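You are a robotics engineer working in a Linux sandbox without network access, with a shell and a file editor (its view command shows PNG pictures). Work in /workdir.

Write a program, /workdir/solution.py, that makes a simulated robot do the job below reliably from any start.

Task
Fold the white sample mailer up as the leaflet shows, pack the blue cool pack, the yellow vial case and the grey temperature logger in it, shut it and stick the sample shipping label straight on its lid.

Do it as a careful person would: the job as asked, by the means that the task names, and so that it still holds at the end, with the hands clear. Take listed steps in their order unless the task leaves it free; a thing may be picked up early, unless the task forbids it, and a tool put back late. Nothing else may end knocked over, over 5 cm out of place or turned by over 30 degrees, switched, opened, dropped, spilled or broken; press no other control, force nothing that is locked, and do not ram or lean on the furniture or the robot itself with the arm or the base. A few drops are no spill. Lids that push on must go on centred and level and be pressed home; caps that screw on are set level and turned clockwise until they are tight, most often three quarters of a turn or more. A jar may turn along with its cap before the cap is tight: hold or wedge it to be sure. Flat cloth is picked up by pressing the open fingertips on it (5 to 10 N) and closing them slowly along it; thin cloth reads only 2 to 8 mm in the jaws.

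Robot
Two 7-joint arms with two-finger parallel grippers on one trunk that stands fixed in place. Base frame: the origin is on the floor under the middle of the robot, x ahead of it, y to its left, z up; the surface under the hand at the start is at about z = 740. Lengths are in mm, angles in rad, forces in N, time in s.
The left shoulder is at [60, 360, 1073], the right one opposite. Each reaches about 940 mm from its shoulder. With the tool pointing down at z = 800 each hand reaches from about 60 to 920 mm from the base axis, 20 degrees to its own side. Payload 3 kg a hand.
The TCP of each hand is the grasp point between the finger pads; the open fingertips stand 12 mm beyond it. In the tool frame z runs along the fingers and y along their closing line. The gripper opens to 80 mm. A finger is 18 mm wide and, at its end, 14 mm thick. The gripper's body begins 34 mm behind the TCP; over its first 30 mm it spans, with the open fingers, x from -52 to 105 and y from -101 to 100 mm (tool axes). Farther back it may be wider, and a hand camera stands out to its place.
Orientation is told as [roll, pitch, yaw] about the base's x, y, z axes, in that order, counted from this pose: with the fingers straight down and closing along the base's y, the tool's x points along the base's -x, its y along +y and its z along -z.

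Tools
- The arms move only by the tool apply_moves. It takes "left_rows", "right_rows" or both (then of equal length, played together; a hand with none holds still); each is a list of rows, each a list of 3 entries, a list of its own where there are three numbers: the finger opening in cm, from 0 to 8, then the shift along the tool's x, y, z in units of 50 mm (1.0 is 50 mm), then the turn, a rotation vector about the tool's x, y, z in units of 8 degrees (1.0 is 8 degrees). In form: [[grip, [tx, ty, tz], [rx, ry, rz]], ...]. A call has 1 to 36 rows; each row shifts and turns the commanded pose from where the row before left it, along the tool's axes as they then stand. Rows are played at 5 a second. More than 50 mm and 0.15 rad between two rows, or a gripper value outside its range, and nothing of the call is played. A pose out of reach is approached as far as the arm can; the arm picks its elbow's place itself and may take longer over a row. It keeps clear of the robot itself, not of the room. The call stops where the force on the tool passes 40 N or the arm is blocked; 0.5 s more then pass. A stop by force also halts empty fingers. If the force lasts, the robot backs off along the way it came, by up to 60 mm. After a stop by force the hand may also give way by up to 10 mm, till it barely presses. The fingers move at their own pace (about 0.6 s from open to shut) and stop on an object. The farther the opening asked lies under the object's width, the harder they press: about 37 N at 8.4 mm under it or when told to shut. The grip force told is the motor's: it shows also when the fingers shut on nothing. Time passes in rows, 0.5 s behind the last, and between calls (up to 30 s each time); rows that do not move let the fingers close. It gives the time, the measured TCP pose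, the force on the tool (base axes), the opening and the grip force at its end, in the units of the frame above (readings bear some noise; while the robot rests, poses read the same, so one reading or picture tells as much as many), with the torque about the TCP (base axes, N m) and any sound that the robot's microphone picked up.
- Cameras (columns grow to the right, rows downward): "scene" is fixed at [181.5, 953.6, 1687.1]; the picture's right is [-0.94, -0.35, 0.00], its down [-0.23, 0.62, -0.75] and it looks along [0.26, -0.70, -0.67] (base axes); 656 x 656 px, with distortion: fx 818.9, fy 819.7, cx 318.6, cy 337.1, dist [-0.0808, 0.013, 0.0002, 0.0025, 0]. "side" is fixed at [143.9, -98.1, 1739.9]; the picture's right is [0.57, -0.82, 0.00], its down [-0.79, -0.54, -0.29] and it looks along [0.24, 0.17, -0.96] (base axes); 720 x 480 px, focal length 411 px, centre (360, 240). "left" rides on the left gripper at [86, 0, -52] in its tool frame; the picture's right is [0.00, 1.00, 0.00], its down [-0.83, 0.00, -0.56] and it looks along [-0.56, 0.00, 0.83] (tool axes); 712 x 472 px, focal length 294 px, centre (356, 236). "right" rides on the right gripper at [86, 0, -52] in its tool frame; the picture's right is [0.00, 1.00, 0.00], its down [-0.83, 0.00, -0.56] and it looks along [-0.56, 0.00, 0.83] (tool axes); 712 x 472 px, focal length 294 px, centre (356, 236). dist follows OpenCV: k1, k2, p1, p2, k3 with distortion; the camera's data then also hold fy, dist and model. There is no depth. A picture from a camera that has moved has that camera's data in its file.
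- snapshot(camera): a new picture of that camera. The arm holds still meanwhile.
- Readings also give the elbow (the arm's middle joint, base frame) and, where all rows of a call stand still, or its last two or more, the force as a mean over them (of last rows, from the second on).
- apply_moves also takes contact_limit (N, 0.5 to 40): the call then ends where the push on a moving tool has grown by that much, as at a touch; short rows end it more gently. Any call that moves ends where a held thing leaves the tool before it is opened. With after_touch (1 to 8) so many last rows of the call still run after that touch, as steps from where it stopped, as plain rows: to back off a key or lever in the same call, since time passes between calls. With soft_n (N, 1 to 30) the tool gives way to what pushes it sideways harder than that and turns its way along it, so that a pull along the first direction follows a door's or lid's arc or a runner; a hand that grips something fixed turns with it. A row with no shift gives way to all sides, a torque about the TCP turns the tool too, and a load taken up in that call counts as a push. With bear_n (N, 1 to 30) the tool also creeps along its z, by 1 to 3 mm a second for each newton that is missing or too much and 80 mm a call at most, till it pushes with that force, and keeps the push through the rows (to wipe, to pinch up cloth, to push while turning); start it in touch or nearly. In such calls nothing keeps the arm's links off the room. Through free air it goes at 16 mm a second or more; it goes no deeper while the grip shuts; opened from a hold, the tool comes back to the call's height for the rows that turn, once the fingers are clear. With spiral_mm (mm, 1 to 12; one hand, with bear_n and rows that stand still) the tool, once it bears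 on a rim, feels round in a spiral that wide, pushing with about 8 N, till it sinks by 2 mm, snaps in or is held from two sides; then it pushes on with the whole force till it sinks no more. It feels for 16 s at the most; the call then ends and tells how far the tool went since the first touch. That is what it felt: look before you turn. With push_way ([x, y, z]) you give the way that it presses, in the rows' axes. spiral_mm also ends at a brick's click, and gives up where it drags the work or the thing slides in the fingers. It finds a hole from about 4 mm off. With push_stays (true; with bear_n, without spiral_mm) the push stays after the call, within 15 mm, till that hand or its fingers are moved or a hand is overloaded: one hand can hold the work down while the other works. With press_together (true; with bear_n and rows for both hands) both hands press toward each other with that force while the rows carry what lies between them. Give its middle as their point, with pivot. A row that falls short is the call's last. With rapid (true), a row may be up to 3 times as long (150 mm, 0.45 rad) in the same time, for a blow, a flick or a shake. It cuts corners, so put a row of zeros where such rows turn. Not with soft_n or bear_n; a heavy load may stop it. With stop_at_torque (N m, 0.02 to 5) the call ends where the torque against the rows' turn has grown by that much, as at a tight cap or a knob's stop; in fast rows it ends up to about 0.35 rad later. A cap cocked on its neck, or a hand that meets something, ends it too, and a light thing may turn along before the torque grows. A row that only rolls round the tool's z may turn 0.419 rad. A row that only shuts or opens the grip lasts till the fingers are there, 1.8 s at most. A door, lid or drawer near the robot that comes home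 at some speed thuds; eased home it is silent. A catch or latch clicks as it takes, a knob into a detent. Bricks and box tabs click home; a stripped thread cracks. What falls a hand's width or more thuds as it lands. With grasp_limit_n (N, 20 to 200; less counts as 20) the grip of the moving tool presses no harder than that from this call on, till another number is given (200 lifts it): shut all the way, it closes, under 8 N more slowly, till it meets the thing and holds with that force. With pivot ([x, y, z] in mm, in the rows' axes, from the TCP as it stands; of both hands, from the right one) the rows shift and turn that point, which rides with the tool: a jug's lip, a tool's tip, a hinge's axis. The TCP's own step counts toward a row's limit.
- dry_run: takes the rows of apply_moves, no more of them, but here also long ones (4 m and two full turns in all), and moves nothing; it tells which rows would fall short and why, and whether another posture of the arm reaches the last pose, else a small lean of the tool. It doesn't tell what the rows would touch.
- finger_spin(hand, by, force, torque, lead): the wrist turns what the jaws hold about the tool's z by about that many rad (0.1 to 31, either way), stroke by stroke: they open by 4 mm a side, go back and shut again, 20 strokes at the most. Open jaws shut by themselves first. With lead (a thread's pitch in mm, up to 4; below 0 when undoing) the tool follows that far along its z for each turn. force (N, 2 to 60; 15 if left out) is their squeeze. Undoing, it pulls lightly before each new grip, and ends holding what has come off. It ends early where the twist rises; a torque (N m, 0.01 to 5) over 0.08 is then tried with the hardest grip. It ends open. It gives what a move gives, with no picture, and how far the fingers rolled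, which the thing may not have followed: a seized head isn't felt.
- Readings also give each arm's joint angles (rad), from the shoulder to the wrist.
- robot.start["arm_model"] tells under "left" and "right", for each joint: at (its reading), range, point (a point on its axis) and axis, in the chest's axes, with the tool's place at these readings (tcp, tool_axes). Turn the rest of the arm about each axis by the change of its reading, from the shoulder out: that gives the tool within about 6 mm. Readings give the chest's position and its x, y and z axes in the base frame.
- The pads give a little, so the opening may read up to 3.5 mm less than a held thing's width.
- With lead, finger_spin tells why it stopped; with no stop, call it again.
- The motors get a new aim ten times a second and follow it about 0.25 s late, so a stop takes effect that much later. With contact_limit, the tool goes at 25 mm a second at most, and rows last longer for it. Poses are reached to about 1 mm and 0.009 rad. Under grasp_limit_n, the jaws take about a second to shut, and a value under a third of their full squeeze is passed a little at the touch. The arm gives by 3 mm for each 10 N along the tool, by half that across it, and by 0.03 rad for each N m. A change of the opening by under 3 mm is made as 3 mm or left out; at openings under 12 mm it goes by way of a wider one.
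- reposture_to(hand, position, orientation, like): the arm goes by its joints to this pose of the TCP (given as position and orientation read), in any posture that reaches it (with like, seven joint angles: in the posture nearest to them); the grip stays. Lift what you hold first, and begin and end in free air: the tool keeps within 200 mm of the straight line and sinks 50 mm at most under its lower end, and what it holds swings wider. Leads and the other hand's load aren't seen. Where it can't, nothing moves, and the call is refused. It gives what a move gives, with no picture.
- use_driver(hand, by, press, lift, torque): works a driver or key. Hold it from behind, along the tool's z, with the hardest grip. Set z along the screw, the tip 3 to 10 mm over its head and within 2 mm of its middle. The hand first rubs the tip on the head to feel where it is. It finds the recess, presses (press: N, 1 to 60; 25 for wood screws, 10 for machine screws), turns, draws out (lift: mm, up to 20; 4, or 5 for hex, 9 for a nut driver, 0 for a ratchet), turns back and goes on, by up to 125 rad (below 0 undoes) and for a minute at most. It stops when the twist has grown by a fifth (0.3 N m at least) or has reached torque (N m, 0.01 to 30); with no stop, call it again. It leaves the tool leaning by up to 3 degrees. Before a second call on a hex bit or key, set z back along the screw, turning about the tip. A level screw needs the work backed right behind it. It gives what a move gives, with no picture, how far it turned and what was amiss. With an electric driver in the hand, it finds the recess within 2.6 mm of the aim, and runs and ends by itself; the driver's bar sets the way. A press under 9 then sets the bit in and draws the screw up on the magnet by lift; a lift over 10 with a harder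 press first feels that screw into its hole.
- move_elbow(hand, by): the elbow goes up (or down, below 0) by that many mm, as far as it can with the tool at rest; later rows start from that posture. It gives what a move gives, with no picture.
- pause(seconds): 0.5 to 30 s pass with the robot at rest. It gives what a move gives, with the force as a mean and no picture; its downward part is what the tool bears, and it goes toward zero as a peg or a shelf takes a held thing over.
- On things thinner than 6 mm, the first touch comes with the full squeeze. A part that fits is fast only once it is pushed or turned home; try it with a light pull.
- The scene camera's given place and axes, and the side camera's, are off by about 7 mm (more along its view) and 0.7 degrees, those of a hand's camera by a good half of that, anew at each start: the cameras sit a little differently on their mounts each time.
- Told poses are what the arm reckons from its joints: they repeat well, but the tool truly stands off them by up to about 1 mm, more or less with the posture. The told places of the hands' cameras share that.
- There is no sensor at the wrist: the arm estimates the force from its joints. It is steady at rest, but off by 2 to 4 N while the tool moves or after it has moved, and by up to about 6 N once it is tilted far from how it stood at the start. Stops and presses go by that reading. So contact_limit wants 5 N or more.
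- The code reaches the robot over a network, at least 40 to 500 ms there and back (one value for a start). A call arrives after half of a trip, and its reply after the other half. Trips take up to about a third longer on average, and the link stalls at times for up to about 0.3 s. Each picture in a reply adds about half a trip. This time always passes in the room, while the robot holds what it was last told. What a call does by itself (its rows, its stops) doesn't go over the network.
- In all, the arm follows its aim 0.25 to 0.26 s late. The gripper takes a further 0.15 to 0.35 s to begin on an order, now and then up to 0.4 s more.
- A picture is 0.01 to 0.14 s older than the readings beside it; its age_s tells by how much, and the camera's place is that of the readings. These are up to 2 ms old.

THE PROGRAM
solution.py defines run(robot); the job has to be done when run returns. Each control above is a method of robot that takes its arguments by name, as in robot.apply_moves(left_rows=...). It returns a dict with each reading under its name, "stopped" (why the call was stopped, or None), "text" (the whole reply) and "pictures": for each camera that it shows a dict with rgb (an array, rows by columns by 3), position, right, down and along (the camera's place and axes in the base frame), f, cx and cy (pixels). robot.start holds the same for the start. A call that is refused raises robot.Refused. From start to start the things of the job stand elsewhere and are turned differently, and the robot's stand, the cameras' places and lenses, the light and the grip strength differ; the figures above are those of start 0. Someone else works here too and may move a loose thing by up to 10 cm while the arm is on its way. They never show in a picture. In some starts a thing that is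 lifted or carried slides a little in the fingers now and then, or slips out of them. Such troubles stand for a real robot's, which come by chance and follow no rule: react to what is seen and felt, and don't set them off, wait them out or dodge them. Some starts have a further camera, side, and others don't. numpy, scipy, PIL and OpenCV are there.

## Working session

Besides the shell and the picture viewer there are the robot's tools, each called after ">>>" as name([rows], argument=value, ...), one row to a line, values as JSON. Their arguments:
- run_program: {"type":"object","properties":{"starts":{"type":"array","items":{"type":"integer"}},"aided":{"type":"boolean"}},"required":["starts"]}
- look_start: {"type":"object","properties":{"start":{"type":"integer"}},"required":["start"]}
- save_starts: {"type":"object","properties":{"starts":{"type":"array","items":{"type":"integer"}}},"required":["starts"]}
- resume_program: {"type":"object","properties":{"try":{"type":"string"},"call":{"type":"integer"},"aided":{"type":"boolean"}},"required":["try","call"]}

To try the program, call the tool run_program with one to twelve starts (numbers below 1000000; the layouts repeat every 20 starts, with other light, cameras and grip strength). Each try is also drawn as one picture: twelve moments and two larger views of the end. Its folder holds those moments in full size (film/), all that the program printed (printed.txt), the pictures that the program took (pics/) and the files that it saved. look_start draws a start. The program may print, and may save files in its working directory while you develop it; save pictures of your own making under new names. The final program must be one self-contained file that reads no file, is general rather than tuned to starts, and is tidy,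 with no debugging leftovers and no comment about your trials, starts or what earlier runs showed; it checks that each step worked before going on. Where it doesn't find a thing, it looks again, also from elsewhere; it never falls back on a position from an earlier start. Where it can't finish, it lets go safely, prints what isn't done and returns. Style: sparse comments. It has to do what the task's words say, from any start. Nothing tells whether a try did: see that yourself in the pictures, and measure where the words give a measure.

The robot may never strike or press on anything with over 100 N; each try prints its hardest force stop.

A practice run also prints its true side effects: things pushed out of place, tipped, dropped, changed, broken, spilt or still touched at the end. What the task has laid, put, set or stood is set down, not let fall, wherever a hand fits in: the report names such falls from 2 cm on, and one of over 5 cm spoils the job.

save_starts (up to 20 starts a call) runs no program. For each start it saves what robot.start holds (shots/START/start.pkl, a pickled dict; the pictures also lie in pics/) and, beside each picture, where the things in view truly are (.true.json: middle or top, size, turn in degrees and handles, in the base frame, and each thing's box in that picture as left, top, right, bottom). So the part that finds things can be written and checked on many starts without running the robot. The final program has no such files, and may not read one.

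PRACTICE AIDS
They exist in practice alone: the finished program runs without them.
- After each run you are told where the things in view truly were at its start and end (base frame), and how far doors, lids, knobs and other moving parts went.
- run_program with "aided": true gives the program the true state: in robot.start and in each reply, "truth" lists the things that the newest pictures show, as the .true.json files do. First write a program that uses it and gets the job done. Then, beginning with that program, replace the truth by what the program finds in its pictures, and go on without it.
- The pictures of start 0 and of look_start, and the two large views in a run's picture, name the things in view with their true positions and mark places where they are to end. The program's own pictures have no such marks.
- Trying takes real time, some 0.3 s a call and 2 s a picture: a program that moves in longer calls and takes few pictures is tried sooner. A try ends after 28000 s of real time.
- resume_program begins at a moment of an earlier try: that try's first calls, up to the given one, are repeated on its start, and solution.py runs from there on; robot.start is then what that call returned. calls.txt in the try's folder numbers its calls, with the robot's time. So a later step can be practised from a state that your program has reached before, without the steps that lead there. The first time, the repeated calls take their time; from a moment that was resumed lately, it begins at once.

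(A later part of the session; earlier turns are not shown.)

```bash
cd /workdir; cat src/pack.py
```

```text
AHEAD = 14
SLOTS = {'cool pack': (-1, -16, 6), 'vial case': (1, 24, 2), 'logger': (0, 2, 0)}


class Grasp(NamedTuple):
    cost: float
    gap: float
    hand: str
    pose: tuple
    width: float


def backed(pose, by):
    return pose[0] - by * pose[1][:, 2], pose[1], pose[2]


def strain(hand, pose, place):
    """How far an arm is from being at ease in a pose that is told in a thing's frame."""
    x, y, _ = placed(backed(pose, 210)[0], place)
    distance, heading = np.hypot(x - 60, y + 360 * SIDE[hand]), place[2] + split(pose[1], hand)[3]
    return (max(0, distance - 700) + 4 * max(0, distance - 775, 335 - distance)
            + max(0, abs(wrap(heading - 180 - 30 * SIDE[hand])) - 60) + 0.2 * max(0, SIDE[hand] * y))


def grasps(name, place, blocks, plain):
    """The ways to take an item that keep clear of the blocks, best first; the plain ones suit packing."""
    length, width, _ = np.ptp(ITEMS[name].ranges, axis=1)
    ways = [(heading, 0, AHEAD, width) for heading in (0, 180)]
    if not plain:
        for lean in (0, 14, 25, -15, -30, -42):
            ways += [(heading, lean, ahead, width) for heading in (0, 180) for ahead in (AHEAD, 0)]
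            ways += [(heading, lean, 0, length) for heading in (90, 270) if length < 73]
    found = []
    for heading, lean, ahead, across in ways:
        pose = foot((ahead * cos(heading), ahead * sin(heading), 7 - abs(lean) / 10), tool(heading, lean, heading), min(80, across + 24))
        gap = min(hand_room(backed(pose, by), place, blocks) for by in (0, 45))
        cost = 6 * max(0, 20 - gap) + abs(lean) + 40 * (across > width)
        found += [Grasp(cost + strain(hand, pose, place), gap, hand, pose, across) for hand in HANDS if gap > 4]
    return sorted(found, key=lambda grasp: grasp.cost)


def descent(pose):
    return [raised(backed(pose, 100), 120), backed(pose, 100), pose]


def take(cell, name, grasp):
    """Looks at an item from close by and grips it."""
    hand, pose, before = grasp.hand, grasp.pose, cell.places.pop(name)
    cell.travel({hand: descent(pose)[0]}, 240)
    if not cell.reaches(hand, descent(pose)):
        cell.fly(hand, *descent(pose))
    cell.go({hand: gripping(descent(pose)[1], 80)})
    cell.sync(hand)
    worth, now = locate(ITEMS[name], before, [cell.snap(hand)], (15, 15), (-8, 0, 8), 5)
    if worth < 0.6 or np.hypot(now['x'] - before['x'], now['y'] - before['y']) > 12:
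        raise Trouble(f'the {name} is not where it was')
    cell.frame(*spot(now))
    cell.go({hand: backed(pose, 35)}, 120)
    cell.go({hand: pose}, 25, contact_limit=12)
    cell.go({hand: gripping(pose, 0)}, wait=4, grasp_limit_n=25)
    if abs(cell.opening(hand) + 1 - grasp.width) > 5:
        raise Trouble(f'the fingers missed the {name}')


def bring(cell, grasp, path, speed):
    cell.bring(grasp.hand, path, grasp.width - 8, speed)


def gets_at(cell, name, grasp, *onward):
    """Takes the other hand away and tells whether this one reaches the item; the work frame is then the item's."""
    other = OTHER[grasp.hand]
    cell.frame(*spot(cell.box)[:2], -90)
    cell.travel({other: at((SIDE[other] * 330, -40, 260), sided(other, -90), 80)}, 240)
    cell.frame(*spot(cell.places[name]))
    return cell.reaches(grasp.hand, [lifted(cell.pose(grasp.hand), 240), *descent(grasp.pose), *onward])


def around(cell, name):
    """What a hand that goes for an item has to keep clear of."""
    return fixtures(cell) + loose(cell, name) + [block(spot(cell.box), *ranges) for ranges in OPEN_BOX if cell.locked]


def suits(cell, name, place, area, margin, ease):
    """Whether an item at this place is out of the way, and can later be taken for packing."""
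    others = fixtures(cell) + loose(cell, name) + [block(cell.home, *STANDING)]
    return room(placed(cloud(ITEMS[name].ranges), place), area) > margin and any(
        grasp.gap > margin and strain(grasp.hand, grasp.pose, place) < ease for grasp in grasps(name, place, others, True))


def set_aside(cell, name, area):
    """Moves an item to the nearest spot that suits it."""
    x, y, yaw = spot(cell.places[name])
    blocks, shape = around(cell, name), cloud(ITEMS[name].ranges)
    spots = [(a, b, yaw) for a in np.arange(cell.edge + 65, cell.edge + 400, 20) for b in np.arange(-480, 521, 20)]
    spots.sort(key=lambda p: np.hypot(p[0] - x, p[1] - y) + 2 * max(0, abs(p[1]) - 420))
    good = (p for p in spots if room(placed(shape, p), blocks) > 24 and suits(cell, name, p, area, 20, 40))
    for goal in islice(good, 12):
        for grasp in grasps(name, (x, y, yaw), blocks, False)[:8]:
            cell.frame(x, y, yaw)
            there = moved(grasp.pose, *cell.local((*goal[:2], TABLE)))
            if hand_room(grasp.pose, goal, blocks) < 10 or strain(grasp.hand, grasp.pose, goal) > 150:
                continue
            if not gets_at(cell, name, grasp, raised(there, 80), there):
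                continue
            between = [(x + (goal[0] - x) * t, y + (goal[1] - y) * t, yaw) for t in span(0, 1, 0.1)]
            low = all(min(hand_room(raised(grasp.pose, 26), p, blocks), room(placed(shape + 26 * Z, p), blocks)) > 4 for p in between)
            take(cell, name, grasp)
            there, lift = moved(grasp.pose, *cell.local((*goal[:2], TABLE))), 28 if low else 85
            bring(cell, grasp, [raised(grasp.pose, lift), raised(there, lift), raised(there, 8)], 100)
            cell.places[name] = dict(x=goal[0], y=goal[1], yaw=cell.yaw)
            cell.attempt({grasp.hand: gripping(there, 0)}, 20, contact_limit=12)
            cell.go({grasp.hand: gripping(cell.pose(grasp.hand), grasp.pose[2])}, wait=3)
            cell.go({grasp.hand: [backed(there, 45), raised(backed(there, 45), 170)]})
            return
    raise GiveUp(f'there is no way to move the {name}')


def in_the_way(cell):
    area = work_area(cell)
    return [name for name, place in cell.places.items() if not suits(cell, name, spot(place), area, 7, 80)]


def clear_bench(cell):
    def effort(name):
        return min((g.cost for g in grasps(name, spot(cell.places[name]), around(cell, name), False)), default=np.inf)

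    set_aside(cell, min(in_the_way(cell), key=effort), work_area(cell))


def packing_grasp(cell, name):
    """A grasp that suits packing; to get one the box is drawn away from an item beside it, or the item is moved."""
    for _ in range(3):
        for grasp in grasps(name, spot(cell.places[name]), around(cell, name), True):
            if gets_at(cell, name, grasp):
                return grasp
        item = vec(*spot(cell.places[name])[:2])
        away = spot(cell.box)[:2] - item
        if np.linalg.norm(away) < 205:
            cell.frame(*spot(cell.box))
            carry(cell, (*np.maximum(item + 220 * unit(away), (cell.start[0], -np.inf)), -90))
            cell.look()
        else:
            set_aside(cell, name, [block(spot(cell.box), *STANDING)])
    raise GiveUp(f'there is no way to grip the {name}')


def pack(cell, name):
    """Lays an item across the floor; those at the sides go in tilted, so that the hand clears the walls."""
    side, u, nudge = SLOTS[name]
    grasp = packing_grasp(cell, name)
    hand, width = grasp.hand, grasp.width + 1.5
    take(cell, name, grasp)
    bring(cell, grasp, [raised(grasp.pose, 86)], 80)
    cell.frame(*spot(cell.box))
    if side:
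        edge = vec(u, 0, 4.5)
        down = turned(at(edge + (side * width / 2, -AHEAD, 7), tool(-90), 0), edge, -side * Y, 19)
    else:
        down = at((u, -AHEAD, 22.5), tool(-90), 0)
    over = moved(down, -side * 10, -10, 92 - down[0][2] + TIP)
    (across, v, z), R, _ = cell.pose(hand)
    wide = np.sign(across) * max(abs(across), 265) if v > -40 else across
    bring(cell, grasp, [(vec(wide, v, z), R, 0), (vec(wide, -35, z), tool(-90), 0), (over[0] - 10 * Y, tool(-90), 0), over], 120)
    bring(cell, grasp, [moved(down, -side * 6, 0, 15)], 60)
    cell.attempt({hand: down}, 20, contact_limit=12)
    cell.go({hand: gripping(cell.pose(hand), width + 7)}, wait=3)
    if nudge:
        cell.go({hand: [gripping(cell.pose(hand), gap) for gap in span(width + 4, width - 2 * nudge, 3)]}, wait=2)
        cell.go({hand: gripping(cell.pose(hand), width + 7)}, wait=3)
    cell.go({hand: gripping(over, width + 7)}, 60)
    cell.go({hand: at((SIDE[hand] * 60, -70, 200), tool(-90), 80)})
```

```bash
cd /workdir; cat mk.sh; bash mk.sh; wc -l src/*.py solution.py; ls; tail -30 solution.py
```

```text
cd /workdir; cat src/{core,sight,fit,cell,plan,fold,pack,lid,label,job,dev}.py > solution.py; [ -n "$1" ] && echo "$1" >> solution.py; python3 -m py_compile solution.py
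   122 src/cell.py
   349 src/core.py
   103 src/dev.py
    38 src/fit.py
   250 src/fold.py
    96 src/job.py
    96 src/label.py
    92 src/lid.py
   173 src/pack.py
   129 src/plan.py
   322 src/sight.py
  1770 solution.py
  3540 total
__pycache__
arm.npy
arm.py
c1.py
data.py
dry.json
e1.py
e2.py
e3.py
e4.py
ed.py
eng.py
env.py
exp.py
f1.py
f2.py
f3.py
fake.py
fitarm.py
g1.py
g2.py
geo.py
ik.py
k1.py
k2.py
k3.py
k4.py
k5.py
k6.py
last.sh
lay.py
leaf.py
lg.sh
lib0.py
lid.sh
mk.sh
mont.py
old
packshots.pkl
pics
probe.py
probe2.py
probe3.py
q1.py
r.py
r_full.py
r_lid.py
r_shut.py
rect.py
res.py
res2.py
rs.sh
runs
shots
solution.py
sq.py
src
start0
sum.sh
summ.py
t1.py
t10.py
t11.py
t12.py
t13.py
t14.py
t15.py
t16.py
t2.py
t3.py
t4.py
t5.py
t6.py
t7.py
t8.py
t9.py
top.py
v
x1.py
x2.py
fit_mailer = _fit
def _look(c, expected=None, look=Cell.look):
    look(c, expected); T = c.robot.T; m = T.get('white sample mailer'); ab = lambda n: ''.join(w[0] for w in n.split())
    o = f"  = {_fit.w:.2f} {vec(*spot(c.box))} " + ' '.join(f'{ab(n)}={c.box[n]:.0f}' for n in expected or ())
    if m: o += f" err {c.local(m['centre'])[:2]} {wrap(m['yaw'] - c.yaw):.1f} " + ' '.join(f"{ab(n)}:{c.box[n]:.0f}/{T[t]['now']:.0f}" for n, t in TN.items() if t in c.robot.fresh and 'now' in T[t] and abs(c.box[n] - T[t]['now']) > 8)
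    print(o, *c.packed); keep(c)
Cell.look = _look
def _ink(v, g, ink=View.ink):
    r = ink(v, g); print(f'  ink {r:.2f}'); return r
View.ink = _ink
def run(robot):
    if FINE: Cell.attempt = _fine
    spy = Spy(robot); cell = spy.cell = Cell(spy); steps = list(job())
    try:
        if RESUME:
            state = _pickle.loads(RESUME)
            if isinstance(state, list): state = min(state, key=lambda s: sum(np.linalg.norm(s['cell']['aim'][h][0] - robot.start[h + '_position']) for h in HANDS))
            pass; cell.__dict__.update(state['cell']); spy.n = state['n']; spy.T = {**state['T'], **spy.T}; steps = steps[state['k'] + 1:]; cell.seen = cell.read
            spy.start = {**spy.start, **state['arm']}
            if 'reframe' in state: cell.frame(*spot(cell.box))
        for step in steps:
            k = [s.name for s in job()].index(step.name) - 1; spy.step = step.name
            if k == STOP: break
            spy.k = k; keep(cell)
            print(f'STEP {k} {step.name} call {spy.n}'); achieve(cell, step)
            if k < 0: print('SURVEY', cell.edge, vec(*spot(cell.box)), 'start', vec(*cell.start), 'home', vec(*cell.home), 'mount', *cell.mount.values())
            if 'pack' in step.name or 'label' in step.name or k == 0: things(cell, 'after')
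        print('DONE'); _print('DONE')
    except (Trouble, GiveUp) as e: print('GIVEUP', spy.step, e); _print('GIVEUP', spy.step, e); cell.retreat()
    except Exception: print(_tb.format_exc()); _print(_tb.format_exc()[-600:])
```

>>> run_program(starts=[143,146,151,152,159,140,142,156,153,158,149,141], aided=true)

```text
start 143: the program ran to its end; ended at 1242 s after 547 calls; force stops 0; side effects: none; picture: runs/104_start143/film.png
truly, at the start (base frame, mm): white sample mailer middle [574.0, -62.0, 741.0], turned -72.0 degrees; blue cool pack middle [537.0, 258.0, 748.0], turned -130.0 degrees; white sample mailer inside top [578.0, -61.0, 743.0], turned -72.0 degrees; yellow vial case middle [781.0, 266.0, 749.0], turned 170.0 degrees; grey temperature logger middle [543.0, -330.0, 748.0], turned -169.0 degrees; sample shipping label middle [709.0, -341.0, 815.0], turned -67.0 degrees; label feeder middle [748.0, -324.0, 777.0], turned -67.0 degrees; white sample mailer right inner wall middle [633.0, -239.0, 741.0], turned to 0.0 degrees (shut 90.0, open 0.0); white sample mailer left lid wing middle [703.0, 90.0, 741.0], turned to 0.0 degrees (shut 90.0, open 0.0); white sample mailer left back ear middle [618.0, 74.0, 741.0], turned to 0.0 degrees (shut 90.0, open 0.0); white sample mailer right wall top middle [623.0, -209.0, 741.0], turned to 0.0 degrees (shut 90.0, open 0.0); white sample mailer right outer wall middle [613.0, -178.0, 741.0], turned to -0.0 degrees (shut 90.0, open 0.0); white sample mailer left inner wall middle [515.0, 115.0, 741.0], turned to 0.0 degrees (shut 90.0, open 0.0); white sample mailer left wall top middle [525.0, 85.0, 741.0], turned to 0.0 degrees (shut 90.0, open 0.0); white sample mailer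 right front ear middle [531.0, -197.0, 741.0], turned to -0.0 degrees (shut 90.0, open 0.0); white sample mailer left outer wall middle [536.0, 54.0, 741.0], turned to -0.0 degrees (shut 90.0, open 0.0)
truly, at the end (base frame, mm): white sample mailer middle [545.0, 59.0, 741.0], turned -89.0 degrees; blue cool pack middle [541.0, 105.0, 751.0], turned 179.0 degrees; white sample mailer inside top [549.0, 59.0, 743.0], turned -89.0 degrees; grey temperature logger middle [541.0, 56.0, 751.0], turned -179.0 degrees; sample shipping label middle [541.0, 40.0, 799.0], turned -89.0 degrees; white sample mailer left wall top middle [544.0, 149.0, 799.0], turned to 90.8 degrees (shut 90.0, open 0.0); white sample mailer right wall top middle [547.0, -31.0, 799.0], turned to 90.7 degrees (shut 90.0, open 0.0); white sample mailer left lid wing middle [545.0, 137.0, 776.0], turned to 99.7 degrees (shut 90.0, open 0.0); white sample mailer left outer wall middle [544.0, 152.0, 771.0], turned to 89.5 degrees (shut 90.0, open 0.0); white sample mailer left front ear middle [512.0, 149.0, 769.0], turned to 89.5 degrees (shut 90.0, open 0.0); white sample mailer right lid wing middle [547.0, -21.0, 776.0], turned to 95.1 degrees (shut 90.0, open 0.0); white sample mailer left inner wall middle [544.0, 145.0, 771.0], turned to 88.5 degrees (shut 90.0, open 0.0); white sample mailer right outer wall middle [547.0, -35.0, 771.0], turned to 89.5 degrees (shut 90.0, open 0.0); white sample mailer right front ear middle [515.0, -32.0, 769.0], turned to 89.5 degrees (shut 90.0, open 0.0); white sample mailer right inner wall middle [546.0, -27.0, 771.0], turned to 88.6 degrees (shut 90.0, open 0.0); white sample mailer left back ear middle [575.0, 149.0, 769.0], turned to 89.5 degrees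 (shut 90.0, open 0.0)
truly, parts that move: white sample mailer right inner wall turns from 90 (shut) to 0 (open) degrees: 0 at the start, 0 to 110.5 on the way, 88.6 at the end; white sample mailer left lid wing turns from 90 (shut) to 0 (open) degrees: 0 at the start, 0 to 172 on the way, 99.7 at the end; white sample mailer left back ear turns from 90 (shut) to 0 (open) degrees: 0 at the start, -1.7 to 145.8 on the way, 89.5 at the end; white sample mailer right wall top turns from 90 (shut) to 0 (open) degrees: 0 at the start, -0.2 to 99 on the way, 90.7 at the end; white sample mailer right outer wall turns from 90 (shut) to 0 (open) degrees: -0 at the start, -0 to 90.4 on the way, 89.5 at the end; white sample mailer left inner wall turns from 90 (shut) to 0 (open) degrees: 0 at the start, 0 to 107.3 on the way, 88.5 at the end; white sample mailer left wall top turns from 90 (shut) to 0 (open) degrees: 0 at the start, 0 to 99 on the way, 90.8 at the end; white sample mailer right front ear turns from 90 (shut) to 0 (open) degrees: -0 at the start, -0 to 145.3 on the way, 89.5 at the end
DONE

start 146: the program ran to its end; ended at 756 s after 349 calls; force stops 4, the hardest at 40 N; side effects: none; picture: runs/104_start146/film.png
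truly, at the start (base frame, mm): white sample mailer middle [578.0, -152.0, 741.0], turned -80.0 degrees; blue cool pack middle [547.0, 238.0, 748.0], turned 97.0 degrees; white sample mailer inside top [582.0, -152.0, 743.0], turned -80.0 degrees; yellow vial case middle [758.0, 78.0, 749.0], turned -4.0 degrees; grey temperature logger middle [585.0, -486.0, 748.0], turned -52.0 degrees; sample shipping label middle [690.0, -371.0, 815.0], turned -94.0 degrees; white sample mailer left inner wall middle [546.0, 31.0, 741.0], turned to 0.0 degrees (shut 90.0, open 0.0); white sample mailer left wall top middle [552.0, 0.0, 741.0], turned to 0.0 degrees (shut 90.0, open 0.0); white sample mailer left back ear middle [642.0, -25.0, 741.0], turned to 0.0 degrees (shut 90.0, open 0.0); white sample mailer left outer wall middle [557.0, -32.0, 741.0], turned to -0.0 degrees (shut 90.0, open 0.0); white sample mailer right inner wall middle [611.0, -336.0, 741.0], turned to 0.0 degrees (shut 90.0, open 0.0); white sample mailer left lid wing middle [728.0, -21.0, 741.0], turned to 0.0 degrees (shut 90.0, open 0.0); white sample mailer right wall top middle [605.0, -305.0, 741.0], turned to 0.0 degrees (shut 90.0, open 0.0); label feeder middle [733.0, -374.0, 777.0], turned -94.0 degrees; white sample mailer right front ear middle [515.0, -280.0, 741.0], turned to -0.0 degrees (shut 90.0, open 0.0); white sample mailer right outer wall middle [600.0, -273.0, 741.0], turned to -0.0 degrees (shut 90.0, open 0.0)
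truly, at the end (base frame, mm): white sample mailer middle [496.0, 0.0, 741.0], turned -87.0 degrees; blue cool pack middle [546.0, 322.0, 748.0], turned 98.0 degrees; white sample mailer inside top [500.0, 0.0, 743.0], turned -87.0 degrees; yellow vial case middle [765.0, 280.0, 749.0], turned -3.0 degrees; grey temperature logger middle [527.0, -419.0, 748.0], turned -52.0 degrees; sample shipping label middle [690.0, -371.0, 815.0], turned -94.0 degrees; white sample mailer left lid wing middle [574.0, 107.0, 852.0], turned to -0.2 degrees (shut 90.0, open 0.0); white sample mailer right lid wing middle [583.0, -100.0, 852.0], turned to 0.1 degrees (shut 90.0, open 0.0); white sample mailer right front ear middle [454.0, -94.0, 777.0], turned to 85.2 degrees (shut 90.0, open 0.0); white sample mailer left front ear middle [445.0, 92.0, 777.0], turned to 79.8 degrees (shut 90.0, open 0.0); white sample mailer tuck flap middle [596.0, 4.0, 930.0], turned to -0.0 degrees (shut 90.0, open 0.0); white sample mailer left back ear middle [531.0, 94.0, 774.0], turned to 83.3 degrees (shut 90.0, open 0.0); white sample mailer right back ear middle [539.0, -92.0, 774.0], turned to 80.6 degrees (shut 90.0, open 0.0); white sample mailer lid middle [578.0, 4.0, 852.0], turned to 0.5 degrees (shut 90.0, open 0.0); white sample mailer right inner wall middle [505.0, -185.0, 758.0], turned to 0.3 degrees (shut 90.0, open 0.0); white sample mailer right wall top middle [503.0, -154.0, 752.0], turned to 0.1 degrees (shut 90.0, open 0.0)
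truly, parts that move: white sample mailer left inner wall turns from 90 (shut) to 0 (open) degrees: 0 at the start, 0 to 1.2 on the way, 1 at the end; white sample mailer left wall top turns from 90 (shut) to 0 (open) degrees: 0 at the start, 0 to 1.3 on the way, 0.9 at the end; white sample mailer left back ear turns from 90 (shut) to 0 (open) degrees: 0 at the start, -1.6 to 144 on the way, 83.3 at the end; white sample mailer left outer wall turns from 90 (shut) to 0 (open) degrees: -0 at the start, -0 to 3.1 on the way, 0.5 at the end; white sample mailer right inner wall turns from 90 (shut) to 0 (open) degrees: 0 at the start, -1.2 to 11 on the way, 0.3 at the end; white sample mailer left lid wing turns from 90 (shut) to 0 (open) degrees: 0 at the start, -0.2 to 6.2 on the way, -0.2 at the end; white sample mailer right wall top turns from 90 (shut) to 0 (open) degrees: 0 at the start, -1.6 to 10.7 on the way, 0.1 at the end; white sample mailer right front ear turns from 90 (shut) to 0 (open) degrees: -0 at the start, -0 to 145 on the way, 85.2 at the end
GIVEUP locking the right wall locking the right wall failed 4 times

start 151: the program ran to its end; ended at 1136 s after 533 calls; force stops 0; side effects: none; picture: runs/104_start151/film.png
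truly, at the start (base frame, mm): white sample mailer middle [461.0, -40.0, 741.0], turned -95.0 degrees; blue cool pack middle [453.0, 276.0, 748.0], turned -2.0 degrees; white sample mailer inside top [465.0, -40.0, 743.0], turned -95.0 degrees; yellow vial case middle [680.0, 150.0, 749.0], turned -160.0 degrees; grey temperature logger middle [466.0, -414.0, 748.0], turned 57.0 degrees; sample shipping label middle [649.0, -354.0, 815.0], turned -106.0 degrees; label feeder middle [690.0, -366.0, 777.0], turned -106.0 degrees; white sample mailer right inner wall middle [446.0, -226.0, 741.0], turned to 0.0 degrees (shut 90.0, open 0.0); white sample mailer right back ear middle [535.0, -161.0, 741.0], turned to 0.0 degrees (shut 90.0, open 0.0); white sample mailer right lid wing middle [622.0, -156.0, 741.0], turned to 0.0 degrees (shut 90.0, open 0.0); white sample mailer left inner wall middle [475.0, 146.0, 741.0], turned to 0.0 degrees (shut 90.0, open 0.0); white sample mailer left wall top middle [473.0, 115.0, 741.0], turned to 0.0 degrees (shut 90.0, open 0.0); white sample mailer right wall top middle [448.0, -194.0, 741.0], turned to 0.0 degrees (shut 90.0, open 0.0); white sample mailer left outer wall middle [470.0, 82.0, 741.0], turned to -0.0 degrees (shut 90.0, open 0.0); white sample mailer left back ear middle [553.0, 68.0, 741.0], turned to 0.0 degrees (shut 90.0, open 0.0); white sample mailer right outer wall middle [451.0, -162.0, 741.0], turned to -0.0 degrees (shut 90.0, open 0.0)
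truly, at the end (base frame, mm): white sample mailer middle [501.0, 14.0, 741.0], turned -90.0 degrees; blue cool pack middle [506.0, 60.0, 751.0], turned -2.0 degrees; white sample mailer inside top [505.0, 14.0, 743.0], turned -90.0 degrees; yellow vial case middle [499.0, -31.0, 752.0], turned 180.0 degrees; grey temperature logger middle [501.0, 14.0, 751.0], turned 0.0 degrees; sample shipping label middle [497.0, -5.0, 799.0], turned -91.0 degrees; white sample mailer left wall top middle [502.0, 105.0, 800.0], turned to 89.8 degrees (shut 90.0, open 0.0); white sample mailer right wall top middle [501.0, -76.0, 800.0], turned to 88.9 degrees (shut 90.0, open 0.0); white sample mailer left lid wing middle [502.0, 93.0, 776.0], turned to 100.4 degrees (shut 90.0, open 0.0); white sample mailer right lid wing middle [502.0, -66.0, 776.0], turned to 94.1 degrees (shut 90.0, open 0.0); white sample mailer left outer wall middle [502.0, 108.0, 771.0], turned to 89.5 degrees (shut 90.0, open 0.0); white sample mailer left front ear middle [470.0, 105.0, 769.0], turned to 89.5 degrees (shut 90.0, open 0.0); white sample mailer right outer wall middle [501.0, -79.0, 771.0], turned to 89.5 degrees (shut 90.0, open 0.0); white sample mailer left inner wall middle [502.0, 101.0, 771.0], turned to 89.5 degrees (shut 90.0, open 0.0); white sample mailer right front ear middle [469.0, -76.0, 769.0], turned to 89.5 degrees (shut 90.0, open 0.0); white sample mailer right inner wall middle [501.0, -72.0, 771.0], turned to 90.4 degrees (shut 90.0, open 0.0)
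truly, parts that move: white sample mailer right inner wall turns from 90 (shut) to 0 (open) degrees: 0 at the start, 0 to 109.4 on the way, 90.4 at the end; white sample mailer right back ear turns from 90 (shut) to 0 (open) degrees: 0 at the start, -2.4 to 146 on the way, 89.5 at the end; white sample mailer right lid wing turns from 90 (shut) to 0 (open) degrees: 0 at the start, -1.6 to 158.6 on the way, 94.1 at the end; white sample mailer left inner wall turns from 90 (shut) to 0 (open) degrees: 0 at the start, 0 to 108.2 on the way, 89.5 at the end; white sample mailer left wall top turns from 90 (shut) to 0 (open) degrees: 0 at the start, 0 to 98.7 on the way, 89.8 at the end; white sample mailer right wall top turns from 90 (shut) to 0 (open) degrees: 0 at the start, -0.2 to 99.1 on the way, 88.9 at the end; white sample mailer left outer wall turns from 90 (shut) to 0 (open) degrees: -0 at the start, -0 to 90.4 on the way, 89.5 at the end; white sample mailer left back ear turns from 90 (shut) to 0 (open) degrees: 0 at the start, -2.4 to 144 on the way, 89.5 at the end
DONE

start 152: the program ran to its end; ended at 969 s after 400 calls; force stops 2, the hardest at 56 N; side effects: none; picture: runs/104_start152/film.png
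truly, at the start (base frame, mm): white sample mailer middle [388.0, -9.0, 741.0], turned -87.0 degrees; blue cool pack middle [393.0, 365.0, 748.0], turned -131.0 degrees; white sample mailer inside top [392.0, -9.0, 743.0], turned -87.0 degrees; yellow vial case middle [517.0, 300.0, 749.0], turned 43.0 degrees; grey temperature logger middle [356.0, -286.0, 748.0], turned -38.0 degrees; sample shipping label middle [507.0, -257.0, 815.0], turned -81.0 degrees; label feeder middle [549.0, -250.0, 777.0], turned -81.0 degrees; white sample mailer right lid wing middle [563.0, -104.0, 741.0], turned to 0.0 degrees (shut 90.0, open 0.0); white sample mailer right back ear middle [478.0, -120.0, 741.0], turned to 0.0 degrees (shut 90.0, open 0.0); mailer leaflet middle [791.0, 142.0, 873.0], turned -92.0 degrees; white sample mailer left lid wing middle [553.0, 102.0, 741.0], turned to 0.0 degrees (shut 90.0, open 0.0); white sample mailer right inner wall middle [397.0, -195.0, 741.0], turned to 0.0 degrees (shut 90.0, open 0.0); white sample mailer left back ear middle [466.0, 110.0, 741.0], turned to 0.0 degrees (shut 90.0, open 0.0); white sample mailer right wall top middle [395.0, -164.0, 741.0], turned to 0.0 degrees (shut 90.0, open 0.0); white sample mailer left inner wall middle [379.0, 177.0, 741.0], turned to 0.0 degrees (shut 90.0, open 0.0); white sample mailer tuck flap middle [637.0, 3.0, 741.0], turned to -0.0 degrees (shut 90.0, open 0.0)
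truly, at the end (base frame, mm): white sample mailer middle [478.0, 186.0, 741.0], turned -90.0 degrees; blue cool pack middle [397.0, 499.0, 748.0], turned -131.0 degrees; white sample mailer inside top [482.0, 187.0, 743.0], turned -90.0 degrees; yellow vial case middle [636.0, 479.0, 749.0], turned 43.0 degrees; grey temperature logger middle [356.0, -286.0, 748.0], turned -38.0 degrees; sample shipping label middle [507.0, -257.0, 815.0], turned -81.0 degrees; white sample mailer left lid wing middle [563.0, 290.0, 852.0], turned to 0.9 degrees (shut 90.0, open 0.0); white sample mailer right lid wing middle [565.0, 84.0, 851.0], turned to -1.3 degrees (shut 90.0, open 0.0); white sample mailer right inner wall middle [479.0, 42.0, 786.0], turned to 76.6 degrees (shut 90.0, open 0.0); white sample mailer left front ear middle [430.0, 284.0, 777.0], turned to 72.1 degrees (shut 90.0, open 0.0); white sample mailer right front ear middle [433.0, 94.0, 777.0], turned to 84.2 degrees (shut 90.0, open 0.0); white sample mailer left back ear middle [518.0, 284.0, 774.0], turned to 72.5 degrees (shut 90.0, open 0.0); white sample mailer tuck flap middle [585.0, 187.0, 928.0], turned to -0.0 degrees (shut 90.0, open 0.0); white sample mailer right back ear middle [518.0, 95.0, 775.0], turned to 84.7 degrees (shut 90.0, open 0.0); white sample mailer right wall top middle [479.0, 34.0, 758.0], turned to 21.8 degrees (shut 90.0, open 0.0); white sample mailer lid middle [564.0, 187.0, 851.0], turned to -0.3 degrees (shut 90.0, open 0.0)
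truly, parts that move: white sample mailer right lid wing turns from 90 (shut) to 0 (open) degrees: 0 at the start, -1.4 to 0 on the way, -1.3 at the end; white sample mailer right back ear turns from 90 (shut) to 0 (open) degrees: 0 at the start, -2.1 to 143.6 on the way, 84.7 at the end; white sample mailer left lid wing turns from 90 (shut) to 0 (open) degrees: 0 at the start, 0 to 5.7 on the way, 0.9 at the end; white sample mailer right inner wall turns from 90 (shut) to 0 (open) degrees: 0 at the start, 0 to 127.9 on the way, 76.6 at the end; white sample mailer left back ear turns from 90 (shut) to 0 (open) degrees: 0 at the start, -2.1 to 146.5 on the way, 72.5 at the end; white sample mailer right wall top turns from 90 (shut) to 0 (open) degrees: 0 at the start, -5.3 to 98.7 on the way, 21.8 at the end; white sample mailer left inner wall turns from 90 (shut) to 0 (open) degrees: 0 at the start, 0 to 0.9 on the way, 0.9 at the end; white sample mailer tuck flap turns from 90 (shut) to 0 (open) degrees: -0 at the start, -0 to -0 on the way, -0 at the end
GIVEUP locking the right wall locking the right wall failed 4 times

start 159: the program ran to its end; ended at 857 s after 358 calls; force stops 3, the hardest at 40 N; side effects: none; picture: runs/104_start159/film.png
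truly, at the start (base frame, mm): white sample mailer middle [460.0, -79.0, 741.0], turned -113.0 degrees; blue cool pack middle [451.0, 214.0, 748.0], turned -174.0 degrees; white sample mailer inside top [463.0, -81.0, 743.0], turned -113.0 degrees; yellow vial case middle [619.0, 245.0, 749.0], turned 21.0 degrees; grey temperature logger middle [472.0, -433.0, 748.0], turned -126.0 degrees; sample shipping label middle [618.0, -394.0, 815.0], turned -78.0 degrees; white sample mailer right inner wall middle [386.0, -251.0, 741.0], turned to 0.0 degrees (shut 90.0, open 0.0); white sample mailer right wall top middle [399.0, -222.0, 741.0], turned to 0.0 degrees (shut 90.0, open 0.0); white sample mailer right back ear middle [492.0, -218.0, 741.0], turned to 0.0 degrees (shut 90.0, open 0.0); white sample mailer right outer wall middle [411.0, -192.0, 741.0], turned to -0.0 degrees (shut 90.0, open 0.0); white sample mailer right lid wing middle [576.0, -241.0, 741.0], turned to 0.0 degrees (shut 90.0, open 0.0); white sample mailer right front ear middle [337.0, -152.0, 741.0], turned to -0.0 degrees (shut 90.0, open 0.0); white sample mailer left inner wall middle [533.0, 93.0, 741.0], turned to 0.0 degrees (shut 90.0, open 0.0); white sample mailer left wall top middle [520.0, 63.0, 741.0], turned to 0.0 degrees (shut 90.0, open 0.0); white sample mailer back wall middle [538.0, -113.0, 741.0], turned to -0.0 degrees (shut 90.0, open 0.0); white sample mailer left back ear middle [582.0, -7.0, 741.0], turned to 0.0 degrees (shut 90.0, open 0.0)
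truly, at the end (base frame, mm): white sample mailer middle [490.0, 8.0, 741.0], turned -91.0 degrees; blue cool pack middle [453.0, 300.0, 748.0], turned -174.0 degrees; white sample mailer inside top [494.0, 8.0, 743.0], turned -91.0 degrees; yellow vial case middle [615.0, 300.0, 749.0], turned 21.0 degrees; grey temperature logger middle [472.0, -433.0, 748.0], turned -126.0 degrees; sample shipping label middle [618.0, -394.0, 815.0], turned -78.0 degrees; white sample mailer right lid wing middle [568.0, -97.0, 853.0], turned to -0.1 degrees (shut 90.0, open 0.0); white sample mailer left lid wing middle [571.0, 110.0, 853.0], turned to 0.2 degrees (shut 90.0, open 0.0); white sample mailer right front ear middle [443.0, -84.0, 777.0], turned to 83.5 degrees (shut 90.0, open 0.0); white sample mailer left front ear middle [446.0, 101.0, 777.0], turned to 83.8 degrees (shut 90.0, open 0.0); white sample mailer tuck flap middle [586.0, 6.0, 931.0], turned to -0.0 degrees (shut 90.0, open 0.0); white sample mailer right back ear middle [526.0, -85.0, 774.0], turned to 83.8 degrees (shut 90.0, open 0.0); white sample mailer left back ear middle [529.0, 100.0, 774.0], turned to 84.2 degrees (shut 90.0, open 0.0); white sample mailer lid middle [570.0, 7.0, 852.0], turned to -0.3 degrees (shut 90.0, open 0.0); white sample mailer right inner wall middle [487.0, -177.0, 757.0], turned to -0.0 degrees (shut 90.0, open 0.0); white sample mailer right wall top middle [488.0, -146.0, 752.0], turned to 0.1 degrees (shut 90.0, open 0.0)
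truly, parts that move: white sample mailer right inner wall turns from 90 (shut) to 0 (open) degrees: 0 at the start, -1.6 to 10.4 on the way, -0 at the end; white sample mailer right wall top turns from 90 (shut) to 0 (open) degrees: 0 at the start, -1.4 to 10.1 on the way, 0.1 at the end; white sample mailer right back ear turns from 90 (shut) to 0 (open) degrees: 0 at the start, -1.9 to 143.5 on the way, 83.8 at the end; white sample mailer right outer wall turns from 90 (shut) to 0 (open) degrees: -0 at the start, -0 to 61.8 on the way, 9.7 at the end; white sample mailer right lid wing turns from 90 (shut) to 0 (open) degrees: 0 at the start, -0.1 to 4 on the way, -0.1 at the end; white sample mailer right front ear turns from 90 (shut) to 0 (open) degrees: -0 at the start, -0 to 147 on the way, 83.5 at the end; white sample mailer left inner wall turns from 90 (shut) to 0 (open) degrees: 0 at the start, 0 to 0 on the way, -0 at the end; white sample mailer left wall top turns from 90 (shut) to 0 (open) degrees: 0 at the start, 0 to 0 on the way, 0 at the end
GIVEUP locking the right wall locking the right wall failed 4 times

start 140: the program ran to its end; ended at 1220 s after 577 calls; force stops 0; side effects: none; picture: runs/104_start140/film.png
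truly, at the start (base frame, mm): white sample mailer middle [464.0, 91.0, 741.0], turned 158.0 degrees; blue cool pack middle [446.0, 342.0, 748.0], turned -174.0 degrees; white sample mailer inside top [462.0, 88.0, 743.0], turned 158.0 degrees; yellow vial case middle [625.0, 240.0, 749.0], turned 18.0 degrees; grey temperature logger middle [388.0, -285.0, 748.0], turned -81.0 degrees; sample shipping label middle [550.0, -265.0, 815.0], turned -123.0 degrees; label feeder middle [586.0, -289.0, 777.0], turned -123.0 degrees; white sample mailer front wall middle [496.0, 170.0, 741.0], turned to 0.0 degrees (shut 90.0, open 0.0); white sample mailer left front ear middle [602.0, 126.0, 741.0], turned to -0.0 degrees (shut 90.0, open 0.0); white sample mailer right front ear middle [389.0, 212.0, 741.0], turned to -0.0 degrees (shut 90.0, open 0.0); white sample mailer left lid wing middle [496.0, -105.0, 741.0], turned to 0.0 degrees (shut 90.0, open 0.0); white sample mailer left outer wall middle [577.0, 46.0, 741.0], turned to -0.0 degrees (shut 90.0, open 0.0); white sample mailer left wall top middle [607.0, 33.0, 741.0], turned to 0.0 degrees (shut 90.0, open 0.0); white sample mailer right outer wall middle [350.0, 137.0, 741.0], turned to -0.0 degrees (shut 90.0, open 0.0); white sample mailer left inner wall middle [637.0, 22.0, 741.0], turned to 0.0 degrees (shut 90.0, open 0.0); white sample mailer left back ear middle [539.0, -30.0, 741.0], turned to 0.0 degrees (shut 90.0, open 0.0)
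truly, at the end (base frame, mm): white sample mailer middle [537.0, 167.0, 741.0], turned -89.0 degrees; blue cool pack middle [535.0, 213.0, 751.0], turned -180.0 degrees; white sample mailer inside top [541.0, 167.0, 743.0], turned -89.0 degrees; yellow vial case middle [536.0, 121.0, 752.0], turned 1.0 degrees; grey temperature logger middle [534.0, 166.0, 751.0], turned -179.0 degrees; sample shipping label middle [534.0, 146.0, 799.0], turned -89.0 degrees; white sample mailer left wall top middle [535.0, 257.0, 799.0], turned to 93.4 degrees (shut 90.0, open 0.0); white sample mailer right wall top middle [539.0, 77.0, 800.0], turned to 90.1 degrees (shut 90.0, open 0.0); white sample mailer left lid wing middle [536.0, 246.0, 776.0], turned to 98.4 degrees (shut 90.0, open 0.0); white sample mailer left outer wall middle [535.0, 261.0, 771.0], turned to 89.5 degrees (shut 90.0, open 0.0); white sample mailer left front ear middle [504.0, 256.0, 769.0], turned to 89.5 degrees (shut 90.0, open 0.0); white sample mailer right lid wing middle [540.0, 87.0, 776.0], turned to 94.1 degrees (shut 90.0, open 0.0); white sample mailer left inner wall middle [536.0, 253.0, 771.0], turned to 85.9 degrees (shut 90.0, open 0.0); white sample mailer right outer wall middle [540.0, 73.0, 771.0], turned to 89.5 degrees (shut 90.0, open 0.0); white sample mailer right front ear middle [508.0, 76.0, 769.0], turned to 89.5 degrees (shut 90.0, open 0.0); white sample mailer right inner wall middle [539.0, 81.0, 771.0], turned to 89.1 degrees (shut 90.0, open 0.0)
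truly, parts that move: white sample mailer front wall turns from 90 (shut) to 0 (open) degrees: 0 at the start, 0 to 129.1 on the way, 89.4 at the end; white sample mailer left front ear turns from 90 (shut) to 0 (open) degrees: -0 at the start, -0.4 to 145.5 on the way, 89.5 at the end; white sample mailer right front ear turns from 90 (shut) to 0 (open) degrees: -0 at the start, -0 to 148.3 on the way, 89.5 at the end; white sample mailer left lid wing turns from 90 (shut) to 0 (open) degrees: 0 at the start, 0 to 172 on the way, 98.4 at the end; white sample mailer left outer wall turns from 90 (shut) to 0 (open) degrees: -0 at the start, -0 to 90.4 on the way, 89.5 at the end; white sample mailer left wall top turns from 90 (shut) to 0 (open) degrees: 0 at the start, 0 to 98.9 on the way, 93.4 at the end; white sample mailer right outer wall turns from 90 (shut) to 0 (open) degrees: -0 at the start, -0 to 90.4 on the way, 89.5 at the end; white sample mailer left inner wall turns from 90 (shut) to 0 (open) degrees: 0 at the start, 0 to 109.1 on the way, 85.9 at the end
DONE

start 142: the program ran to its end; ended at 1122 s after 548 calls; force stops 1, the hardest at 40 N; side effects: none; picture: runs/104_start142/film.png
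truly, at the start (base frame, mm): white sample mailer middle [470.0, 38.0, 741.0], turned -108.0 degrees; blue cool pack middle [681.0, 200.0, 748.0], turned -9.0 degrees; white sample mailer inside top [473.0, 36.0, 743.0], turned -108.0 degrees; yellow vial case middle [581.0, 330.0, 749.0], turned -15.0 degrees; grey temperature logger middle [475.0, -452.0, 748.0], turned -126.0 degrees; sample shipping label middle [591.0, -346.0, 815.0], turned -115.0 degrees; white sample mailer right inner wall middle [413.0, -140.0, 741.0], turned to 0.0 degrees (shut 90.0, open 0.0); white sample mailer right wall top middle [422.0, -110.0, 741.0], turned to 0.0 degrees (shut 90.0, open 0.0); white sample mailer right back ear middle [515.0, -97.0, 741.0], turned to 0.0 degrees (shut 90.0, open 0.0); white sample mailer right outer wall middle [432.0, -79.0, 741.0], turned to -0.0 degrees (shut 90.0, open 0.0); white sample mailer right lid wing middle [600.0, -113.0, 741.0], turned to 0.0 degrees (shut 90.0, open 0.0); label feeder middle [630.0, -364.0, 777.0], turned -115.0 degrees; white sample mailer left outer wall middle [507.0, 154.0, 741.0], turned to -0.0 degrees (shut 90.0, open 0.0); white sample mailer left wall top middle [517.0, 185.0, 741.0], turned to 0.0 degrees (shut 90.0, open 0.0); white sample mailer right front ear middle [354.0, -46.0, 741.0], turned to -0.0 degrees (shut 90.0, open 0.0); white sample mailer left back ear middle [585.0, 121.0, 741.0], turned to 0.0 degrees (shut 90.0, open 0.0)
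truly, at the end (base frame, mm): white sample mailer middle [503.0, 20.0, 741.0], turned -89.0 degrees; blue cool pack middle [506.0, 65.0, 751.0], turned 0.0 degrees; white sample mailer inside top [507.0, 20.0, 743.0], turned -89.0 degrees; yellow vial case middle [501.0, -26.0, 752.0], turned 2.0 degrees; grey temperature logger middle [501.0, 19.0, 751.0], turned -179.0 degrees; sample shipping label middle [500.0, 1.0, 799.0], turned -88.0 degrees; white sample mailer left wall top middle [501.0, 110.0, 800.0], turned to 88.4 degrees (shut 90.0, open 0.0); white sample mailer right wall top middle [506.0, -70.0, 800.0], turned to 90.3 degrees (shut 90.0, open 0.0); white sample mailer left lid wing middle [502.0, 98.0, 776.0], turned to 98.7 degrees (shut 90.0, open 0.0); white sample mailer left outer wall middle [501.0, 113.0, 771.0], turned to 89.5 degrees (shut 90.0, open 0.0); white sample mailer right lid wing middle [506.0, -61.0, 776.0], turned to 93.2 degrees (shut 90.0, open 0.0); white sample mailer left front ear middle [469.0, 109.0, 769.0], turned to 89.5 degrees (shut 90.0, open 0.0); white sample mailer left inner wall middle [501.0, 106.0, 771.0], turned to 90.9 degrees (shut 90.0, open 0.0); white sample mailer right outer wall middle [506.0, -74.0, 771.0], turned to 89.5 degrees (shut 90.0, open 0.0); white sample mailer right front ear middle [474.0, -71.0, 769.0], turned to 89.5 degrees (shut 90.0, open 0.0); white sample mailer right inner wall middle [505.0, -67.0, 771.0], turned to 89.0 degrees (shut 90.0, open 0.0)
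truly, parts that move: white sample mailer right inner wall turns from 90 (shut) to 0 (open) degrees: 0 at the start, 0 to 104.4 on the way, 89 at the end; white sample mailer right wall top turns from 90 (shut) to 0 (open) degrees: 0 at the start, -0.2 to 98.6 on the way, 90.3 at the end; white sample mailer right back ear turns from 90 (shut) to 0 (open) degrees: 0 at the start, -2 to 145.8 on the way, 89.5 at the end; white sample mailer right outer wall turns from 90 (shut) to 0 (open) degrees: -0 at the start, -0 to 90.4 on the way, 89.5 at the end; white sample mailer right lid wing turns from 90 (shut) to 0 (open) degrees: 0 at the start, -1.4 to 157.2 on the way, 93.2 at the end; white sample mailer left outer wall turns from 90 (shut) to 0 (open) degrees: -0 at the start, -0 to 90.4 on the way, 89.5 at the end; white sample mailer left wall top turns from 90 (shut) to 0 (open) degrees: 0 at the start, 0 to 98.9 on the way, 88.4 at the end; white sample mailer right front ear turns from 90 (shut) to 0 (open) degrees: -0 at the start, -0 to 146.6 on the way, 89.5 at the end
DONE

start 156: the program ran to its end; ended at 1335 s after 589 calls; force stops 1, the hardest at 40 N; side effects: none; picture: runs/104_start156/film.png
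truly, at the start (base frame, mm): white sample mailer middle [650.0, -53.0, 741.0], turned 125.0 degrees; blue cool pack middle [537.0, 243.0, 748.0], turned 101.0 degrees; white sample mailer inside top [647.0, -55.0, 743.0], turned 125.0 degrees; yellow vial case middle [817.0, 65.0, 749.0], turned -72.0 degrees; grey temperature logger middle [517.0, -356.0, 748.0], turned -107.0 degrees; sample shipping label middle [654.0, -437.0, 815.0], turned -64.0 degrees; white sample mailer right front ear middle [654.0, 89.0, 741.0], turned to -0.0 degrees (shut 90.0, open 0.0); white sample mailer left lid wing middle [569.0, -235.0, 741.0], turned to 0.0 degrees (shut 90.0, open 0.0); white sample mailer right outer wall middle [581.0, 48.0, 741.0], turned to -0.0 degrees (shut 90.0, open 0.0); white sample mailer right wall top middle [562.0, 74.0, 741.0], turned to 0.0 degrees (shut 90.0, open 0.0); white sample mailer front wall middle [720.0, -4.0, 741.0], turned to 0.0 degrees (shut 90.0, open 0.0); white sample mailer right inner wall middle [544.0, 100.0, 741.0], turned to 0.0 degrees (shut 90.0, open 0.0); white sample mailer left back ear middle [647.0, -195.0, 741.0], turned to 0.0 degrees (shut 90.0, open 0.0); white sample mailer lid middle [511.0, -150.0, 741.0], turned to -0.0 degrees (shut 90.0, open 0.0); white sample mailer tuck flap middle [445.0, -195.0, 741.0], turned to -0.0 degrees (shut 90.0, open 0.0); label feeder middle [693.0, -419.0, 777.0], turned -64.0 degrees
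truly, at the end (base frame, mm): white sample mailer middle [494.0, -26.0, 741.0], turned -91.0 degrees; blue cool pack middle [492.0, 19.0, 751.0], turned 177.0 degrees; white sample mailer inside top [498.0, -26.0, 743.0], turned -91.0 degrees; yellow vial case middle [489.0, -73.0, 752.0], turned -2.0 degrees; grey temperature logger middle [493.0, -27.0, 751.0], turned 179.0 degrees; sample shipping label middle [487.0, -45.0, 799.0], turned -91.0 degrees; white sample mailer left wall top middle [496.0, 65.0, 800.0], turned to 90.2 degrees (shut 90.0, open 0.0); white sample mailer right wall top middle [492.0, -116.0, 800.0], turned to 89.1 degrees (shut 90.0, open 0.0); white sample mailer left lid wing middle [496.0, 53.0, 776.0], turned to 100.3 degrees (shut 90.0, open 0.0); white sample mailer right lid wing middle [493.0, -106.0, 776.0], turned to 94.1 degrees (shut 90.0, open 0.0); white sample mailer left outer wall middle [496.0, 68.0, 771.0], turned to 89.5 degrees (shut 90.0, open 0.0); white sample mailer left front ear middle [464.0, 65.0, 769.0], turned to 89.5 degrees (shut 90.0, open 0.0); white sample mailer right outer wall middle [492.0, -119.0, 771.0], turned to 89.5 degrees (shut 90.0, open 0.0); white sample mailer left inner wall middle [496.0, 61.0, 771.0], turned to 89.1 degrees (shut 90.0, open 0.0); white sample mailer right front ear middle [460.0, -115.0, 769.0], turned to 89.5 degrees (shut 90.0, open 0.0); white sample mailer right inner wall middle [492.0, -112.0, 771.0], turned to 90.2 degrees (shut 90.0, open 0.0)
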